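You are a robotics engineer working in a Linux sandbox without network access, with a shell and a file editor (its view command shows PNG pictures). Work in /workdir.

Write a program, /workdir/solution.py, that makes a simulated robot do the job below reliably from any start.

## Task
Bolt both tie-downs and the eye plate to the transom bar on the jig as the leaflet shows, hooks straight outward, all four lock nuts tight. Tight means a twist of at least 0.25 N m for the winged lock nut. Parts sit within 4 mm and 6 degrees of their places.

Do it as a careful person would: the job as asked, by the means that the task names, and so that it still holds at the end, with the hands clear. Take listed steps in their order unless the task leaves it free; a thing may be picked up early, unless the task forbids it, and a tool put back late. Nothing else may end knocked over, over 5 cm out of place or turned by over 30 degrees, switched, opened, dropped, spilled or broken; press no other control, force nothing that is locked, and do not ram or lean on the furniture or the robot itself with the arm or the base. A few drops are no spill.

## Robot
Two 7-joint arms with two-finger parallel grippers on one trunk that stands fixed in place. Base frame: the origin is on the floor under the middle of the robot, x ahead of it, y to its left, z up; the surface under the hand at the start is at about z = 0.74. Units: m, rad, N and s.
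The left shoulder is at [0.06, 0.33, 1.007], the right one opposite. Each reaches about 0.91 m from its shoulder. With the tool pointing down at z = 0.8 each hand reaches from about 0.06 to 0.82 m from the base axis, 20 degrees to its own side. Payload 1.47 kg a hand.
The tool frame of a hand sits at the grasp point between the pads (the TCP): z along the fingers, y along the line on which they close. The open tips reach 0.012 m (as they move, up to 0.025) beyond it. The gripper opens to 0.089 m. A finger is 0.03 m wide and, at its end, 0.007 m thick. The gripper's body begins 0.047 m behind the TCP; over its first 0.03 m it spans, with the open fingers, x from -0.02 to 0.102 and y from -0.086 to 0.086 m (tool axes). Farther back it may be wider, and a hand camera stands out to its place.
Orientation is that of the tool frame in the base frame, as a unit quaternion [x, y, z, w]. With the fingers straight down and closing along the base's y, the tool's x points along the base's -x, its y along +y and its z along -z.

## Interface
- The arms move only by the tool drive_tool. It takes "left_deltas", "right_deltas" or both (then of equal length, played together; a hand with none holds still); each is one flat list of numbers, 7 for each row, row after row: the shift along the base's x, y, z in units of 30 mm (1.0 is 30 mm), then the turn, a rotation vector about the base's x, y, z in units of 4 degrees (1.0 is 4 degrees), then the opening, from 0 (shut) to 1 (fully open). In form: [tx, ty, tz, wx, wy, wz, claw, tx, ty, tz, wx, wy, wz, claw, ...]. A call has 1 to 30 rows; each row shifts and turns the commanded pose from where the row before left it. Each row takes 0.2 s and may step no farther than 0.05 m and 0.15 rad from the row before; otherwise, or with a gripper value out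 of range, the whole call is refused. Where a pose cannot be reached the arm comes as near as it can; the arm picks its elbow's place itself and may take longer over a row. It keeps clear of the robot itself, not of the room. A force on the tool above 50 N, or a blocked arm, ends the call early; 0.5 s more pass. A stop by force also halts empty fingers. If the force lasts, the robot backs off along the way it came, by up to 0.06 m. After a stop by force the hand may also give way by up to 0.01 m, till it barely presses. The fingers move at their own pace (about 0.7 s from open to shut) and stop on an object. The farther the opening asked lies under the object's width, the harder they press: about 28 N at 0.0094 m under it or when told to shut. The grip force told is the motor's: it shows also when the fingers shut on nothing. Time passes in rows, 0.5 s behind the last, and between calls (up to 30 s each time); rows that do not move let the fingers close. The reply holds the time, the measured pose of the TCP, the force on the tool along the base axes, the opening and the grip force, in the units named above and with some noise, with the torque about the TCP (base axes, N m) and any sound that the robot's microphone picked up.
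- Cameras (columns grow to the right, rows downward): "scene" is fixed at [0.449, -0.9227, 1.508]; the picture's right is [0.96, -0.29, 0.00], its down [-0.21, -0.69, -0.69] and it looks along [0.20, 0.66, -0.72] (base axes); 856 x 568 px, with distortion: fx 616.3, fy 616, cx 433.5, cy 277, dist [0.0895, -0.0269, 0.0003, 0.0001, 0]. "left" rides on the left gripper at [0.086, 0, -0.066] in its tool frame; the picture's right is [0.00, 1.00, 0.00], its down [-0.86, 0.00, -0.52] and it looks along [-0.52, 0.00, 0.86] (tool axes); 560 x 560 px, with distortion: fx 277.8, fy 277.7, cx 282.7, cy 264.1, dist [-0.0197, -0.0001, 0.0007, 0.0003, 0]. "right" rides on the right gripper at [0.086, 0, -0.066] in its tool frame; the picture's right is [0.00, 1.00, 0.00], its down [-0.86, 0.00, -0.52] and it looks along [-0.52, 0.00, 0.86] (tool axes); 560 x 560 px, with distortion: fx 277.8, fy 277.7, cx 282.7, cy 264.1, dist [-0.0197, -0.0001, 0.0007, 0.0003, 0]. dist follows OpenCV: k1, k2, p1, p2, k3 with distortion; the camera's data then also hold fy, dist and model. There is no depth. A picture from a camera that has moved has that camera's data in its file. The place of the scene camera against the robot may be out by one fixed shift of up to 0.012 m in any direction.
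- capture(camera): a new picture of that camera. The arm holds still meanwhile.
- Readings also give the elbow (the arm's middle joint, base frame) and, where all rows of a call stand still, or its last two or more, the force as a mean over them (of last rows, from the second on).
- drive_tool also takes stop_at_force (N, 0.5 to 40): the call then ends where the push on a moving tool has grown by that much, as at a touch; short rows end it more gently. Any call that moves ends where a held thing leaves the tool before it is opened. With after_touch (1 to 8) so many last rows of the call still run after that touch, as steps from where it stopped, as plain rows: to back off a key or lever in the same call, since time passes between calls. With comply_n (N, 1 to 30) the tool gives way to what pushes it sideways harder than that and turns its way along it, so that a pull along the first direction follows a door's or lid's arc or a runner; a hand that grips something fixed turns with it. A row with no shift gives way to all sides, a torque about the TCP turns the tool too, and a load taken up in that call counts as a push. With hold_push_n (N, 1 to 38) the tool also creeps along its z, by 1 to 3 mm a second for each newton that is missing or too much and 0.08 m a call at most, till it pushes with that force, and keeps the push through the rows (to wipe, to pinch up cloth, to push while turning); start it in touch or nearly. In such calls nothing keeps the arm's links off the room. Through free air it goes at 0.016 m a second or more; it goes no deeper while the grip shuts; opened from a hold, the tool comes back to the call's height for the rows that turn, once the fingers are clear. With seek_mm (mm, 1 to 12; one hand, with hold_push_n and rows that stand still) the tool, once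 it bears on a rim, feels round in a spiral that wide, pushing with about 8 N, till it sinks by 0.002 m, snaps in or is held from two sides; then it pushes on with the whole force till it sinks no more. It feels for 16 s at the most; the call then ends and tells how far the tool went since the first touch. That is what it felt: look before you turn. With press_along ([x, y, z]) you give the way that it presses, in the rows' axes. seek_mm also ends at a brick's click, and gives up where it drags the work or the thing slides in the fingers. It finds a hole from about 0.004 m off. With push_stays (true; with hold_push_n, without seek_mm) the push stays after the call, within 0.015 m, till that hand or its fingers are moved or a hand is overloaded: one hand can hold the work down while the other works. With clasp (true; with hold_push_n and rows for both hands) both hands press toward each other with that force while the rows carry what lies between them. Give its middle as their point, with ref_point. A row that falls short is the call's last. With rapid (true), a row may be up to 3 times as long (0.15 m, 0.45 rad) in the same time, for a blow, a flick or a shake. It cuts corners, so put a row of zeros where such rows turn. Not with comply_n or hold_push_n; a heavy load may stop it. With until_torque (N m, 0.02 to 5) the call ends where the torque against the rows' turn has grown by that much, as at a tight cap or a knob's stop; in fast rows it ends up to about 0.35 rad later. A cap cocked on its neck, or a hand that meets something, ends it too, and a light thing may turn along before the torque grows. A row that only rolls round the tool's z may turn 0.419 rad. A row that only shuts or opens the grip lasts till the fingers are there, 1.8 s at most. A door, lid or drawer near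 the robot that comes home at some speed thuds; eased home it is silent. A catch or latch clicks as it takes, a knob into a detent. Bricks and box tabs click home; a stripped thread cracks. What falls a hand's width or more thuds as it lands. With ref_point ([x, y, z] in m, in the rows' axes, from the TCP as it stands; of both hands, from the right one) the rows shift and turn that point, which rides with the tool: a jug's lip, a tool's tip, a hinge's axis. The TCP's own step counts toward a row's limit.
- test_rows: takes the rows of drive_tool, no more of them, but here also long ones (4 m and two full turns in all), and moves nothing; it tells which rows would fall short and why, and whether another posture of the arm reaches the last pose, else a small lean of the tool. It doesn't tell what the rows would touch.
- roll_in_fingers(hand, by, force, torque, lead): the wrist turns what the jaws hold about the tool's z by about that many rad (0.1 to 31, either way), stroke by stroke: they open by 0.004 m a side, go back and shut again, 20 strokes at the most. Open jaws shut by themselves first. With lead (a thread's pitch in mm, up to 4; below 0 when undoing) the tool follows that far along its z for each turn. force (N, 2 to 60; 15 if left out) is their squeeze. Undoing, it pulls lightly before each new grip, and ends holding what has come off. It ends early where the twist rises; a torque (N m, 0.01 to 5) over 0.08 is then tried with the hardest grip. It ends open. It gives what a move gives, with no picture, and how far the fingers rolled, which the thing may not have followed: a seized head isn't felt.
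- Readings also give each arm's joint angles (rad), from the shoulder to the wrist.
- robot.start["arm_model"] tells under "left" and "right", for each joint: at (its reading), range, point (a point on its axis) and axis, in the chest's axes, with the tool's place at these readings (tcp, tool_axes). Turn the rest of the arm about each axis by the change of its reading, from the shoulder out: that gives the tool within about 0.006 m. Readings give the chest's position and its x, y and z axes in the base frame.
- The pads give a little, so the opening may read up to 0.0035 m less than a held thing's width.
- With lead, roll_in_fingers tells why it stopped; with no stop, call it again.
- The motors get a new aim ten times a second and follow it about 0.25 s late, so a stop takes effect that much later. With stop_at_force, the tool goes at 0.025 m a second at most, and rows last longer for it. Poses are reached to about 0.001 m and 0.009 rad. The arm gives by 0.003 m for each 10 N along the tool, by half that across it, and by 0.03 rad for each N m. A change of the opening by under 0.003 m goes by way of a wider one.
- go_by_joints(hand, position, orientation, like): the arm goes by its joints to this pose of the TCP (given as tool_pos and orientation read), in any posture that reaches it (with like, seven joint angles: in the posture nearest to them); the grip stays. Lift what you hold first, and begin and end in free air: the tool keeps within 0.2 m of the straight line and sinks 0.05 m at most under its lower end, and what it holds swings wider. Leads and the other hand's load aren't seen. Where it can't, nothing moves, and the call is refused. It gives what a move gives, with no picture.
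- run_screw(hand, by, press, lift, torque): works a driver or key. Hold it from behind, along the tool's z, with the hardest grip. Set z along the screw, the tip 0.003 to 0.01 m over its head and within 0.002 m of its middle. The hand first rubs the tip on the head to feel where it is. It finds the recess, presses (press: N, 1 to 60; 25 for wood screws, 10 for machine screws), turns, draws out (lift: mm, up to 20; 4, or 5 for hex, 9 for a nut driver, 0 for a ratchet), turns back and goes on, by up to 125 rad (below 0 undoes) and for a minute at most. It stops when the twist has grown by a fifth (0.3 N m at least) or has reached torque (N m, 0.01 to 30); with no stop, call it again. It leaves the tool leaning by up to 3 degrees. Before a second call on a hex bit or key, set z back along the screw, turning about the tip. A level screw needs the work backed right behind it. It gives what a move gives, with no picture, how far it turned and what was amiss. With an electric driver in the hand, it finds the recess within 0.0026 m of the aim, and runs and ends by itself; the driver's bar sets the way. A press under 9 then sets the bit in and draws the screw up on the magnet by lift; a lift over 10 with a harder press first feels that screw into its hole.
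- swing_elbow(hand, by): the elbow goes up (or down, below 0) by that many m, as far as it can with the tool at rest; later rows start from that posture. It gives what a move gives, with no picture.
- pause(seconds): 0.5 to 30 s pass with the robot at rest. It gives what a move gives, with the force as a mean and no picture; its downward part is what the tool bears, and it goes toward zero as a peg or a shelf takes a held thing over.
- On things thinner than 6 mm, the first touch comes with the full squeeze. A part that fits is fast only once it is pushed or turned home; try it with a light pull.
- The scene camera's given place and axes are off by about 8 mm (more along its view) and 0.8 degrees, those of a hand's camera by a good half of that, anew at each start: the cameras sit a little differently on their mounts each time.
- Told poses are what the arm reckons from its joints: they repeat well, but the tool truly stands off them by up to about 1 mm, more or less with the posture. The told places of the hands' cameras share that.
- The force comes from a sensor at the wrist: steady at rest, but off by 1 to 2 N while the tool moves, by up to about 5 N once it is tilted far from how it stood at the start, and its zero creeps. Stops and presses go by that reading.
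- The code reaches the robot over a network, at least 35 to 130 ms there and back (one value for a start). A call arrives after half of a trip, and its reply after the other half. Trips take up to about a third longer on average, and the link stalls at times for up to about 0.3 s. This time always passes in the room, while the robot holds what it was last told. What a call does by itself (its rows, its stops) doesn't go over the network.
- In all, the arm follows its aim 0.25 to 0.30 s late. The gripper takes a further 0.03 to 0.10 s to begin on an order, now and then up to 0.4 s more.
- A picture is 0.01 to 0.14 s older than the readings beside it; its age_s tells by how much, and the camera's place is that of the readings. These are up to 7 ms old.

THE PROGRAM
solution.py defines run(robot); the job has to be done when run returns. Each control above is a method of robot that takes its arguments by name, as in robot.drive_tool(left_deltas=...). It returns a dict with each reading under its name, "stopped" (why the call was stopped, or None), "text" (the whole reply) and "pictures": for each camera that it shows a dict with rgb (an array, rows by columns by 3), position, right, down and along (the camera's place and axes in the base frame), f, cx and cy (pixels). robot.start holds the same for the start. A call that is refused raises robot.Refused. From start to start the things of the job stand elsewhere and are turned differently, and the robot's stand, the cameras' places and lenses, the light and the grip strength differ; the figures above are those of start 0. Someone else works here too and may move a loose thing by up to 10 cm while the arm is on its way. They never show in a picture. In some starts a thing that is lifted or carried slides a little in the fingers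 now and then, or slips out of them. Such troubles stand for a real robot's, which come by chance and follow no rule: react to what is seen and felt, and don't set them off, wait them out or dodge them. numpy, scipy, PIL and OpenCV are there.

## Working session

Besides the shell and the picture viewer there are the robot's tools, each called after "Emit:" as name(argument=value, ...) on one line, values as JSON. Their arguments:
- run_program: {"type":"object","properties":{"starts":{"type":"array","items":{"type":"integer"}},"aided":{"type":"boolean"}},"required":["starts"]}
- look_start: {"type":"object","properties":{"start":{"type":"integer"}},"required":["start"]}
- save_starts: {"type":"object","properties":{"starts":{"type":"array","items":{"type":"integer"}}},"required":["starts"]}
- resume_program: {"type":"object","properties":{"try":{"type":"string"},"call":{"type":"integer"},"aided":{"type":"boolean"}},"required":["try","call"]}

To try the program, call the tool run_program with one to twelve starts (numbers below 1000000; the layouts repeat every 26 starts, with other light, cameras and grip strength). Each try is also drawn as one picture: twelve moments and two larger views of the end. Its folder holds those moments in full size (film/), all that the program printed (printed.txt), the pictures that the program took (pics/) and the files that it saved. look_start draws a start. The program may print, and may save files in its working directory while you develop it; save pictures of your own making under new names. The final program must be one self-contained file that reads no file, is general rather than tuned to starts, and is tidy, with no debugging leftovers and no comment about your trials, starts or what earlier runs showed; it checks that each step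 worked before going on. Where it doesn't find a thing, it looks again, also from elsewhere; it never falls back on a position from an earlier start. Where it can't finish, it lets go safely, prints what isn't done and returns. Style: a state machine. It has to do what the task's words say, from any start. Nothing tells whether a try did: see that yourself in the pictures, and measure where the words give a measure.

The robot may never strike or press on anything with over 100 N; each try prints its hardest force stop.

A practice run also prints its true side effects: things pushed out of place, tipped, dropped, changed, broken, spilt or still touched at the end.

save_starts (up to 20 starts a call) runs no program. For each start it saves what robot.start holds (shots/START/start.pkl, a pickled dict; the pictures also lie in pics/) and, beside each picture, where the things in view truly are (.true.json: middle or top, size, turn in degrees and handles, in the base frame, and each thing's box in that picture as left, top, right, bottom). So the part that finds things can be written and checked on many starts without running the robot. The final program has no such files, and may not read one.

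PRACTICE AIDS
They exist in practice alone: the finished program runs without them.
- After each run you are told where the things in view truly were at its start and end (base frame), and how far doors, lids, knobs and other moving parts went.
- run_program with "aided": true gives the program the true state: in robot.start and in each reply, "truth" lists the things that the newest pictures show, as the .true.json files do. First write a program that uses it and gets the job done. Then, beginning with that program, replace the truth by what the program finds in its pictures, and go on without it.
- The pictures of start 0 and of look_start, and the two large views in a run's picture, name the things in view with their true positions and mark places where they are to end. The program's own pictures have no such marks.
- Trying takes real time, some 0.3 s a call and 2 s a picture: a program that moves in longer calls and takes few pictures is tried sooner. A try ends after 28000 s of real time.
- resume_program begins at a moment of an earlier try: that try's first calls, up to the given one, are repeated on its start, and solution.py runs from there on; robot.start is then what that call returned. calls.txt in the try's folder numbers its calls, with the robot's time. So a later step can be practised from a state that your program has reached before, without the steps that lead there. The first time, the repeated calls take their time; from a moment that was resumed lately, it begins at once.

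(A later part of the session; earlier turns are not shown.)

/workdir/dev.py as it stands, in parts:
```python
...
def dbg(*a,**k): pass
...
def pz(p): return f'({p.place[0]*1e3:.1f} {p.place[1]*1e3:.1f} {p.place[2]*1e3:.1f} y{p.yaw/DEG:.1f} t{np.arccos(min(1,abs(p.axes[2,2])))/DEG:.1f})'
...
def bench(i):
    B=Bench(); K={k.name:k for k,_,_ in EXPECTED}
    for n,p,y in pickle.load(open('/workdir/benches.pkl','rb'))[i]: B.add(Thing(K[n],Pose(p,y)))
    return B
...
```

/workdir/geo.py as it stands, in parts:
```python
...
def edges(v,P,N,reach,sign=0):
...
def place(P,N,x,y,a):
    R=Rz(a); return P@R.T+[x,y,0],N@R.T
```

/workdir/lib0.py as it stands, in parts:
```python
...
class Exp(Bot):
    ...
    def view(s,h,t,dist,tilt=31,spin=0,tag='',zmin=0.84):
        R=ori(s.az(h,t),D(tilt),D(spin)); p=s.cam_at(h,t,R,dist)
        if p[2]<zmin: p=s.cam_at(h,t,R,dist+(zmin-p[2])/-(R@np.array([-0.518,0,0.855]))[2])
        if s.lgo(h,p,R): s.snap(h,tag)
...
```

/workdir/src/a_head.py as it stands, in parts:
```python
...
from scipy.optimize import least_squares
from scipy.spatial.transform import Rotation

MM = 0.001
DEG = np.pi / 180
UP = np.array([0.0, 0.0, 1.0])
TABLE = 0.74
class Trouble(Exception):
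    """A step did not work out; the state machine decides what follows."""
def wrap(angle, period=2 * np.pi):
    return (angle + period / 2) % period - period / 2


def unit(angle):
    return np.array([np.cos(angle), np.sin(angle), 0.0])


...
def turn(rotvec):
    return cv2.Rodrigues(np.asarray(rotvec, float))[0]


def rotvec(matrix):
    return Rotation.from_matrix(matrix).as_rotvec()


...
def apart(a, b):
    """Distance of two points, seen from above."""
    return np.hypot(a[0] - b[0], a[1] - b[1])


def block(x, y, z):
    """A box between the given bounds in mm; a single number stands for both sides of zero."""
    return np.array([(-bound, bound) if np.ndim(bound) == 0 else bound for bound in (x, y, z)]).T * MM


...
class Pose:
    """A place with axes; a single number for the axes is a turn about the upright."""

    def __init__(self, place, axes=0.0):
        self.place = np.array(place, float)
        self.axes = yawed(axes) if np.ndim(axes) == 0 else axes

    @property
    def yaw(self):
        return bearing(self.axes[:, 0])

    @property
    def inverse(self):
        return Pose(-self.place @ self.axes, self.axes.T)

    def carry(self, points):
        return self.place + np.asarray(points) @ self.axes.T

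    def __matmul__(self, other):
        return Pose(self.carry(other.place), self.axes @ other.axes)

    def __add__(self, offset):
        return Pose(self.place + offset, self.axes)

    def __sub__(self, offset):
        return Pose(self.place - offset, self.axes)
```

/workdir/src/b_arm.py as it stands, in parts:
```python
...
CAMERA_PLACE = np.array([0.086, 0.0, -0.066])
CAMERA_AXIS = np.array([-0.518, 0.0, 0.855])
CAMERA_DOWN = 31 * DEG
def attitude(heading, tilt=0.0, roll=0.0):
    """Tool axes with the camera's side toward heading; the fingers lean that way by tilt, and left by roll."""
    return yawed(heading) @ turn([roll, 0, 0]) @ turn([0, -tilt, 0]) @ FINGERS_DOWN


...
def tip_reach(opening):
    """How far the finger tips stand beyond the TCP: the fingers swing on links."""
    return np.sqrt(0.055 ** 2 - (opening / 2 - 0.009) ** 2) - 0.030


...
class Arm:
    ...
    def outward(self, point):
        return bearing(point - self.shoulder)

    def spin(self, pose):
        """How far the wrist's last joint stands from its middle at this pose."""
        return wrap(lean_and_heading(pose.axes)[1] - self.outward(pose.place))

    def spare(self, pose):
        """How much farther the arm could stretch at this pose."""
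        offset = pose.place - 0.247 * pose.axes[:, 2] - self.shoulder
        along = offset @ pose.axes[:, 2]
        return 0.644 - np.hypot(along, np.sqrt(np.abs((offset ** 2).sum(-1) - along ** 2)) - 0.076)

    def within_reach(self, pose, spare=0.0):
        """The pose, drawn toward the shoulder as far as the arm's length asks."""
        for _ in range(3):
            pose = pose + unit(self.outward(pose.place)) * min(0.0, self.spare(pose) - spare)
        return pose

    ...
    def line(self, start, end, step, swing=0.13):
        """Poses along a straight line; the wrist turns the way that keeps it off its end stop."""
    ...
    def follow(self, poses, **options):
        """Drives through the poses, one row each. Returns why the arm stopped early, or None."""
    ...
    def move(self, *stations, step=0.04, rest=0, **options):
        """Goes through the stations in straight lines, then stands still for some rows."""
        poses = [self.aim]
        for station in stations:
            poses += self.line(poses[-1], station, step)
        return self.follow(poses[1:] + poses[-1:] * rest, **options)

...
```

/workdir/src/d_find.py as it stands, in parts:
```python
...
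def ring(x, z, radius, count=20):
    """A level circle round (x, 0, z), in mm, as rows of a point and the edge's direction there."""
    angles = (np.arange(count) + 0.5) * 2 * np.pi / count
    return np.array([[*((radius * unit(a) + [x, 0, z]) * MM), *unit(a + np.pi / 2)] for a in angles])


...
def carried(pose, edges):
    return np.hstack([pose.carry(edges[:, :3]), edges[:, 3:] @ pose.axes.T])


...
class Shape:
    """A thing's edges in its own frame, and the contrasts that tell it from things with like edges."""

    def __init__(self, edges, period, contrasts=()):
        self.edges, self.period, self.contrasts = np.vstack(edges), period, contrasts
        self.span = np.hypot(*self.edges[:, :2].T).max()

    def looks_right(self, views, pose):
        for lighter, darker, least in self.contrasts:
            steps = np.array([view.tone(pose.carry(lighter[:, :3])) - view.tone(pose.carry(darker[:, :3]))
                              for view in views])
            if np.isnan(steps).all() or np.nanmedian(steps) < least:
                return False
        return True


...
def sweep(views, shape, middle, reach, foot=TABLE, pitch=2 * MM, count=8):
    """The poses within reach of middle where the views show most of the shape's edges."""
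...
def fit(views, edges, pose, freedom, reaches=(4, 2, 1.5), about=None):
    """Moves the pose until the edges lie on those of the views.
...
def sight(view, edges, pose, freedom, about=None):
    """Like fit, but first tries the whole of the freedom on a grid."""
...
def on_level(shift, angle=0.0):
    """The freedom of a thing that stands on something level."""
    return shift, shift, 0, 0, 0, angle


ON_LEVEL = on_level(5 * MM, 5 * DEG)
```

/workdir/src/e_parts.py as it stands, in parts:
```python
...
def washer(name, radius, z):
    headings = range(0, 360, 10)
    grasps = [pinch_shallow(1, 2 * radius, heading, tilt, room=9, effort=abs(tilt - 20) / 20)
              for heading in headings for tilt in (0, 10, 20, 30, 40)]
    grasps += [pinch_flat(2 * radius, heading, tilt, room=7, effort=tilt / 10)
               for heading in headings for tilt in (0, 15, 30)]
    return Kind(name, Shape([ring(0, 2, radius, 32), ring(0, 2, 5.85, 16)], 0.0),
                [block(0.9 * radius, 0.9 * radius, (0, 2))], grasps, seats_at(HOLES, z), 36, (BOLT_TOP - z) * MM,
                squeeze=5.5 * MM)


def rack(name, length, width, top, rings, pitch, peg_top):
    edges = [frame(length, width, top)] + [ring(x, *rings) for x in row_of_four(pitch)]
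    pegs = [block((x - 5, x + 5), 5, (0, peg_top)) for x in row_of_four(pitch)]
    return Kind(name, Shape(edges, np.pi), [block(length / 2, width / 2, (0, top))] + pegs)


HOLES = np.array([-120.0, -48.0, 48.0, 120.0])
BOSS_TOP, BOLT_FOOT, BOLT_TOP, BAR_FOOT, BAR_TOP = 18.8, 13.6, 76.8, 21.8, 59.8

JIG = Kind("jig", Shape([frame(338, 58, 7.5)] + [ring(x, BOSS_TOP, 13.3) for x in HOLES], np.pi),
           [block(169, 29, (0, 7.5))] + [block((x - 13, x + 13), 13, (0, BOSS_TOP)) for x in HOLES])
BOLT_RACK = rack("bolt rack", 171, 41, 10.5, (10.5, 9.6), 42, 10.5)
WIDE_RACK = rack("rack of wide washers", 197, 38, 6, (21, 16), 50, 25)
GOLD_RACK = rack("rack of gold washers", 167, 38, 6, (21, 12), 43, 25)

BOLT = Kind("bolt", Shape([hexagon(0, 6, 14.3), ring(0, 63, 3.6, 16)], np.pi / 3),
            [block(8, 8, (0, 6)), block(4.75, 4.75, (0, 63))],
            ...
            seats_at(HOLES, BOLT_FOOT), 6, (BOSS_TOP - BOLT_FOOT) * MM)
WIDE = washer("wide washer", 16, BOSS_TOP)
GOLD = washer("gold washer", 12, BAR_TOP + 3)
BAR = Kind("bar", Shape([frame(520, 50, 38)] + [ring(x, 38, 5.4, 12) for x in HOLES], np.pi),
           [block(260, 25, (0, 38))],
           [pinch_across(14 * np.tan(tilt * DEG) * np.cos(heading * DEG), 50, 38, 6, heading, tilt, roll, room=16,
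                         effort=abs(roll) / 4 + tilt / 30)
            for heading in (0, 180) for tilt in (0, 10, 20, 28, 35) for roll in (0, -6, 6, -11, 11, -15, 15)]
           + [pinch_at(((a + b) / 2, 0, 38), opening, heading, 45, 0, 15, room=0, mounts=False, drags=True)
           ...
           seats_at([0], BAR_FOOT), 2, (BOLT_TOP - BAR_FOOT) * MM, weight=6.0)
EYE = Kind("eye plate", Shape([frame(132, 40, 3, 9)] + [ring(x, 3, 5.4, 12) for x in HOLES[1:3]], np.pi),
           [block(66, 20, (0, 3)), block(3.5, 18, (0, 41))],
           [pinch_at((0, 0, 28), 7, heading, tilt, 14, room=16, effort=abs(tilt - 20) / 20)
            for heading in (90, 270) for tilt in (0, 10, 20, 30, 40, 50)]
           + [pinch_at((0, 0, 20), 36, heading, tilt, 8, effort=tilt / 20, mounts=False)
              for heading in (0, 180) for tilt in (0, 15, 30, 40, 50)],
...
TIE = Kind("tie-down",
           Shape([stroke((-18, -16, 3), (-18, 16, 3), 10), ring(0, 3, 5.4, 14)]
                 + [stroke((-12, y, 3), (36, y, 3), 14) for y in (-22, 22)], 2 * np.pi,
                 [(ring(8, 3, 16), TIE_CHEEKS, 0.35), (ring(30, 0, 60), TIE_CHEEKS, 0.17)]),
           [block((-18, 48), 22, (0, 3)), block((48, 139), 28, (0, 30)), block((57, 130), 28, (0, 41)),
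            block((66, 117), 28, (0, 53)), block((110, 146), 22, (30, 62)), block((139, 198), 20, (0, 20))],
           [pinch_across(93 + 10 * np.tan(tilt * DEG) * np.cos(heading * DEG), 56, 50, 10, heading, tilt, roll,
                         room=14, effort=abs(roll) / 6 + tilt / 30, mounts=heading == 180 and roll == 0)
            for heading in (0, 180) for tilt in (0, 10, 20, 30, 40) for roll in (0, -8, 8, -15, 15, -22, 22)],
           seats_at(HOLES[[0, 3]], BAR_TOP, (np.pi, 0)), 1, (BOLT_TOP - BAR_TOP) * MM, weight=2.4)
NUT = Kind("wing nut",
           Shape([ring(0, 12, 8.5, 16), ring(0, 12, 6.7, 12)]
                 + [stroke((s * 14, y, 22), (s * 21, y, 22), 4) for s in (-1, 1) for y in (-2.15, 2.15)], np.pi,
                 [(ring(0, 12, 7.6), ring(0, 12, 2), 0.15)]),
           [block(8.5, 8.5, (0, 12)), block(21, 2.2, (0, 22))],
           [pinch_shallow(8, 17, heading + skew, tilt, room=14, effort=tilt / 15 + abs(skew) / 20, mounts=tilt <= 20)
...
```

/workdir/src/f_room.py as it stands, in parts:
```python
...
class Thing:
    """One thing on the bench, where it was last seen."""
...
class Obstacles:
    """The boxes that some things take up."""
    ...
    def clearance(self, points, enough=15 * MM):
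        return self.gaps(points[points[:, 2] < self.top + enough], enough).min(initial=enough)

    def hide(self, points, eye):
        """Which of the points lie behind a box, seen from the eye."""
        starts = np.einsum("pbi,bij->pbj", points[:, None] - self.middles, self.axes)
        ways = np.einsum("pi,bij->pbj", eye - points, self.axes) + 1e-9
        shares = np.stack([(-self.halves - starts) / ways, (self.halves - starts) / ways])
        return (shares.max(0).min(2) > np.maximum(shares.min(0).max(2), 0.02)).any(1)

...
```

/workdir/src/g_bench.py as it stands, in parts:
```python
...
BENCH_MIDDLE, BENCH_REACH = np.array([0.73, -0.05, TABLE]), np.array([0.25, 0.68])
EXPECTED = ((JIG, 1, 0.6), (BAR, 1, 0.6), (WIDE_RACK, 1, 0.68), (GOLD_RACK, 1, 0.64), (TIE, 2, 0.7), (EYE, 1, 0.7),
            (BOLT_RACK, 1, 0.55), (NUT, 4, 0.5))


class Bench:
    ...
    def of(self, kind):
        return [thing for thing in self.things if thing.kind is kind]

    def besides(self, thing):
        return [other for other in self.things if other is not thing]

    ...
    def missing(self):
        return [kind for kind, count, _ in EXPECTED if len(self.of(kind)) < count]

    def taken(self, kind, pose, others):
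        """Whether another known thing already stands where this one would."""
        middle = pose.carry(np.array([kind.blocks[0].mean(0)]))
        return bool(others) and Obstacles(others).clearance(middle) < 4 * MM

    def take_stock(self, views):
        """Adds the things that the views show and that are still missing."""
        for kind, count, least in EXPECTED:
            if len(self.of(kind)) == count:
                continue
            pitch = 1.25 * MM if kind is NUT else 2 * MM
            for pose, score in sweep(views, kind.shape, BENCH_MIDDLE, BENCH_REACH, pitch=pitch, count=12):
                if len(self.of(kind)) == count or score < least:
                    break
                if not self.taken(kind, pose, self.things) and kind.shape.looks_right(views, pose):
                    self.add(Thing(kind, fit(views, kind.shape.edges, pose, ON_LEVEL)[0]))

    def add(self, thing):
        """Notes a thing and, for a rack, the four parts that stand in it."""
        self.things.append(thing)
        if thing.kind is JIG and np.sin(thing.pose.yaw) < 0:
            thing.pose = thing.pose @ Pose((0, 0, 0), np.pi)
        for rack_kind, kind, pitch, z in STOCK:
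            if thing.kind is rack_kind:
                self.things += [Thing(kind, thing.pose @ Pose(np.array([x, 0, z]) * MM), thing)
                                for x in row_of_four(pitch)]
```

```bash
cd /workdir && python3 - <<'EOF'
def sub(path, old, new):
    s=open(path).read(); assert s.count(old)==1,(path,old,s.count(old)); open(path,'w').write(s.replace(old,new))
sub('src/e_parts.py','''np.cos(heading * DEG), 56, 50, 10, heading, tilt, roll,
                         room=14, effort=abs(roll) / 6 + tilt / 30, mounts=heading == 180 and roll == 0)
            for heading in (0, 180) for tilt in (0, 10, 20, 30, 40) for roll in (0, -8, 8, -15, 15, -22, 22)],''',
'''np.cos(heading * DEG), 56, 50, 10 - abs(roll) / 6, heading, tilt,
                         roll, room=14, effort=abs(roll) / 6 + tilt / 30, mounts=heading == 180 and roll == 0)
            for heading in (0, 180) for tilt in (0, 10, 20, 30, 40) for roll in (0, -8, 8, -15, 15, -22, 22, -28, 28)],''')
sub('src/e_parts.py','WIDE = washer("wide washer", 16, BOSS_TOP)','WIDE = washer("wide washer", 16, BAR_FOOT - 2)')
sub('src/f_room.py','0.02)).any(1)','0.005)).any(1)')
sub('src/d_find.py','''        self.span = np.hypot(*self.edges[:, :2].T).max()
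''','''        self.span = np.hypot(*self.edges[:, :2].T).max()
        self.top = self.edges[self.edges[:, 2] == self.edges[:, 2].max()]
''')
s=open('src/g_bench.py').read()
old=s[s.index('    def take_stock('):s.index('    def add(')]
sub('src/g_bench.py',old,'''    def candidates(self, kind, views, middle, reach, others):
        """The poses near middle at which the views show a thing of this kind, the clearest first."""
        pitch = 2 * MM if kind.shape.span > 0.03 else 1.25 * MM
        for pose, score in sweep(views, kind.shape, middle, reach, pitch=pitch, count=12):
            dbg("  candidate", kind.name, pz(pose), score)  #D
            if score < kind.shape.least:
                return
            if not self.taken(kind, pose, others) and kind.shape.looks_right(views, pose):
                yield fit(views, kind.shape.edges, pose, ON_LEVEL)[0]

    def take_stock(self, views):
        """Adds the things that the views show and that are still missing."""
        for kind in self.missing():
            for pose in self.candidates(kind, views, BENCH_MIDDLE, BENCH_REACH, self.things):
                self.add(Thing(kind, pose))
                if len(self.of(kind)) == EXPECTED[kind]:
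                    break

    def find_again(self, thing, views, middle, reach):
        """Looks for a thing on the bench near middle. A rack takes its parts along."""
        pose = next(self.candidates(thing.kind, views, middle, reach, self.apart_from(thing)), None)
        if pose is None:
            return False
        if thing.kind.shape.period:
            pose = Pose(pose.place, thing.pose.yaw + wrap(pose.yaw - thing.pose.yaw, thing.kind.shape.period))
        dbg("found", thing.kind.name, pz(thing.pose), pz(pose))  #D
        for part in self.in_rack(thing):
            part.pose = pose @ thing.pose.inverse @ part.pose
        thing.pose, thing.rack = pose, None
        return True

    def review(self, views):
        """Follows the things that somebody may have moved."""
        for thing in self.things:
            if thing.loose or self.in_rack(thing):
                self.find_again(thing, views, thing.pose.place, 0.12)

    def pinpoint(self, view, edges, pose, freedom, landmarks=()):
        """Sights edges in the frame of pose: first together with those of the landmarks near them, then alone.

        Returns the pose, and the share of the edges that the view confirms.
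        """
        obstacles = Obstacles(self.things)

        def shown(some):
            return some[~obstacles.hide(pose.carry(some[:, :3]), view.place)]

        own = shown(edges)
        around = np.vstack([own] + [shown(carried(pose.inverse @ thing.pose, thing.kind.shape.edges))
                                    for thing in landmarks])
        around = around[cdist(around[:, :2], edges[:, :2]).min(1) < 0.03]
        coarse, support = sight(view, around, pose, freedom)
        if len(around) == len(own):
            return coarse, support
        fine, support = fit([view], own, coarse, on_level(MM), (2, 1.5))
        dbg("  pinpoint", (coarse.place - pose.place) / MM, (fine.place - coarse.place) / MM, len(own), len(around))  #D
        return (fine if support > 0.6 and apart(fine.place, coarse.place) < 1.5 * MM else coarse), support

''')
sub('src/g_bench.py','''EXPECTED = ((JIG, 1, 0.6), (BAR, 1, 0.6), (WIDE_RACK, 1, 0.68), (GOLD_RACK, 1, 0.64), (TIE, 2, 0.7), (EYE, 1, 0.7),
            (BOLT_RACK, 1, 0.55), (NUT, 4, 0.5))
''','''EXPECTED = {JIG: 1, BAR: 1, WIDE_RACK: 1, GOLD_RACK: 1, TIE: 2, EYE: 1, BOLT_RACK: 1, NUT: 4}
''')
sub('src/g_bench.py','[kind for kind, count, _ in EXPECTED if','[kind for kind, count in EXPECTED.items() if')
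sub('src/g_bench.py','''    @property
    def jig(self):''','''    def in_rack(self, rack):
        return [thing for thing in self.things if thing.rack is rack and thing.seat is None]

    def apart_from(self, thing):
        """The things that do not move with this one."""
        return [other for other in self.besides(thing) if other not in self.in_rack(thing)]

    @property
    def mounted(self):
        return [self.jig] + [thing for thing in self.things if thing.seat is not None]

    @property
    def jig(self):''')
sub('src/d_find.py','''    """A thing's edges in its own frame, and the contrasts that tell it from things with like edges."""

    def __init__(self, edges, period, contrasts=()):
        self.edges, self.period, self.contrasts = np.vstack(edges), period, contrasts
''','''    """A thing's edges in its own frame, and the turn after which they repeat.

    A sweep has to score it at least this high; the contrasts tell it from things with like edges.
    """

    def __init__(self, edges, period, least, contrasts=()):
        self.edges, self.period, self.least, self.contrasts = np.vstack(edges), period, least, contrasts
''')
sub('src/a_head.py','from scipy.spatial.transform','from scipy.spatial.distance import cdist\nfrom scipy.spatial.transform')
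sub('src/e_parts.py','ring(0, 2, 5.85, 16)], 0.0)','ring(0, 2, 5.85, 16)], 0.0, 0.6)')
sub('src/e_parts.py','def rack(name, length, width, top, rings, pitch, peg_top):','def rack(name, length, width, top, rings, pitch, peg_top, least):')
sub('src/e_parts.py','Shape(edges, np.pi), [block(length','Shape(edges, np.pi, least), [block(length')
sub('src/e_parts.py','for x in HOLES], np.pi),\n           [block(169','for x in HOLES], np.pi, 0.6),\n           [block(169')
sub('src/e_parts.py','42, 10.5)','42, 10.5, 0.55)')
sub('src/e_parts.py','50, 25)\n','50, 25, 0.68)\n')
sub('src/e_parts.py','43, 25)\n','43, 25, 0.64)\n')
sub('src/e_parts.py','ring(0, 63, 3.6, 16)], np.pi / 3)','ring(0, 63, 3.5, 16)], np.pi / 3, 0.5)')
sub('src/e_parts.py','for x in HOLES], np.pi),\n           [block(260','for x in HOLES], np.pi, 0.6),\n           [block(260')
sub('src/e_parts.py','for x in HOLES[1:3]], np.pi),','for x in HOLES[1:3]], np.pi, 0.7),')
sub('src/e_parts.py','for y in (-22, 22)], 2 * np.pi,','for y in (-22, 22)], 2 * np.pi, 0.7,')
sub('src/e_parts.py','for y in (-2.15, 2.15)], np.pi,','for y in (-2.15, 2.15)], np.pi, 0.5,')
sub('dev.py','for k,_,_ in EXPECTED','for k in EXPECTED')
EOF
cat > src/i_moves.py <<'EOF'
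# ---------------------------------------------------------------- moves with an eye on the bench

CRUISE = TABLE + 0.08
SLIDE = 12 * MM


def camera_over(point, heading, height, tilt=CAMERA_DOWN):
    """The tool's pose that aims the camera at the point from that far away."""
    axes = attitude(heading, tilt)
    return Pose(point - axes @ (CAMERA_AXIS * height + CAMERA_PLACE), axes)


def travel(arm, goal, obstacles, load=np.zeros((0, 3))):
    """Goes over everything in between to the goal, or to as low above it as there is room.

    load holds a carried part's points in the tool's frame; room is left for it to slide down in the fingers.
    """
    hull = np.vstack([arm.hull(Pose((0, 0, 0))), load, load - SLIDE * arm.aim.axes[2]])
    while obstacles.clearance(arm.within_reach(goal).carry(hull)) < 4 * MM:
        goal = goal + 5 * MM * UP
    ends = [arm.aim, arm.within_reach(goal)]
    lows = [pose.carry(hull)[:, 2].min() for pose in ends]
    floor = CRUISE if apart(arm.aim.place, goal.place) > 0.06 else min(lows)
    for height in floor + np.arange(0, 0.16, 0.015):
        up, over = (arm.within_reach(pose + max(0.0, height - low) * UP, 2 * MM) for pose, low in zip(ends, lows))
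        if all(obstacles.clearance(pose.carry(hull)) > 9 * MM for pose in arm.line(up, over, 0.015)):
            break
    poses = [arm.aim]
    for station in (up, over, ends[1]):
        if np.linalg.norm(station.place - poses[-1].place) > MM or station is over:
            poses += arm.line(poses[-1], station, 0.02 if station is not over else 0.04) + [station]
    if stopped := arm.follow(poses[1:] + [ends[1]] * 2):
        raise Trouble(f"the {arm.side} arm was stopped on its way: {stopped}")
    miss = arm.aim.inverse @ arm.pose
    if np.linalg.norm(miss.place) > 2.5 * MM or np.linalg.norm(rotvec(miss.axes)) > 0.7 * DEG:
        dbg("resync", miss.place / MM, rotvec(miss.axes) / DEG)  #D
        arm.aim = arm.pose
        arm.move(ends[1], rest=3)


def lower(arm, goal, force, step, point=None):
    """Comes down to the goal in stages, each of which makes up for what the joints' friction left over before.

    Given a point in the tool's frame, it goes on until that point stands right. Returns whether it touched.
    """
    gap, correction = arm.aim.place[2] - goal.place[2], Pose((0, 0, 0))
    for left in np.array([5, 2.5, 0] + ([] if point is None else [-0.2, -0.4, -0.6])) * MM:
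        target = goal + min(left, gap) * UP
        if arm.move(target @ correction, step=step, rest=1, stop_at_force=force):
            return True
        if point is not None:  #D
            dbg("  stage", left / MM, (arm.pose.carry(point) - target.carry(point)) / MM, rotvec(arm.pose.axes @ target.axes.T) / DEG)  #D
        if left <= 0 and (point is None or apart(arm.pose.carry(point), target.carry(point)) < 0.5 * MM):
            break
        if np.linalg.norm((correction @ arm.pose.inverse @ target).place) < 3.5 * MM:
            correction = correction @ arm.pose.inverse @ target
    return False


class Fork:
    """The half-open fingers as a loose wrench on a nut's wings. It leans outward as far as the arm's length asks.

    Headings count from the outward direction; the nut goes on as they fall.
    """
    GAP, WIDE_GAP, WING, LEAD = 11 * MM, 18 * MM, 4.3 * MM, 1.5875 * MM
    FIRST, LAST = 150 * DEG, -100 * DEG

    def __init__(self, arm, nut):
        self.arm, self.nut = arm, nut
        self.outward = arm.outward(nut.pose.place)
        self.heading = arm.spin(arm.aim)
        self.turned, self.zero, self.engaged = 0.0, 0.0, False
        for self.lean in np.arange(0, 26, 2) * DEG:
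            if arm.spare(self.pose(0.0, False)) > 8 * MM:
                break

    def pose(self, heading, engaged):
        """The tool's pose, with the finger tips between the hub and the wings' tops, or else above the wings."""
        axes = turn(-self.lean * unit(self.outward + np.pi / 2)) @ attitude(self.outward + heading)
        tips = -4 * MM + 8 * MM * self.lean if engaged else 8 * MM + 22 * MM * self.lean
        return Pose(self.nut.pose.place + 18 * MM * UP - axes[:, 2] * (tips + tip_reach(self.GAP)), axes)

    def arc(self, end, step):
        count = max(1, int(np.ceil(abs(end - self.heading) / step)))
        return [self.pose(heading, self.engaged) for heading in np.linspace(self.heading, end, count + 1)]

    def withdraw(self):
        self.arm.opening, self.engaged = self.WIDE_GAP, False
        return self.arm.line(self.arm.aim, self.pose(self.heading, False), 0.01)

    def engage(self):
        """Goes back over the wings and down on them. Returns whether they have come between the fingers."""
        start = self.FIRST - (self.FIRST - self.nut.pose.yaw + self.outward) % np.pi
        if stopped := self.arm.follow(self.withdraw() + self.arc(start, 0.41) + [self.pose(start, False)]):
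            raise Trouble(f"the fingers were stopped above the nut: {stopped}")
        self.heading = start
        touched = self.arm.move(self.pose(start, True), step=4 * MM, stop_at_force=4)
        self.zero, self.arm.opening = self.arm.twist, self.GAP
        self.engaged = not touched or self.arm.pose.place[2] < self.pose(start, True).place[2] + 3.5 * MM
        return self.engaged

    def turn_to(self, end, step, rest=0, **options):
        """Turns the nut along, and notes where its wings then stand. Returns why it stopped early, or None."""
        arm, nut = self.arm, self.nut.pose
        poses = self.arc(end, step)
        stopped = arm.follow(poses + poses[-1:] * rest, **options)
        self.heading = arm.spin(arm.aim)
        wings = self.outward + arm.spin(arm.pose) + (arm.width - self.WING) / 0.03
        angle = max(0.0, wrap(nut.yaw - wings - 0.8 * np.pi, 2 * np.pi) + 0.8 * np.pi)
        self.turned += angle
        self.nut.pose = Pose(nut.place - self.LEAD * angle / (2 * np.pi) * UP, nut.yaw - angle)
        return stopped
EOF
```

```text
(no output)
```

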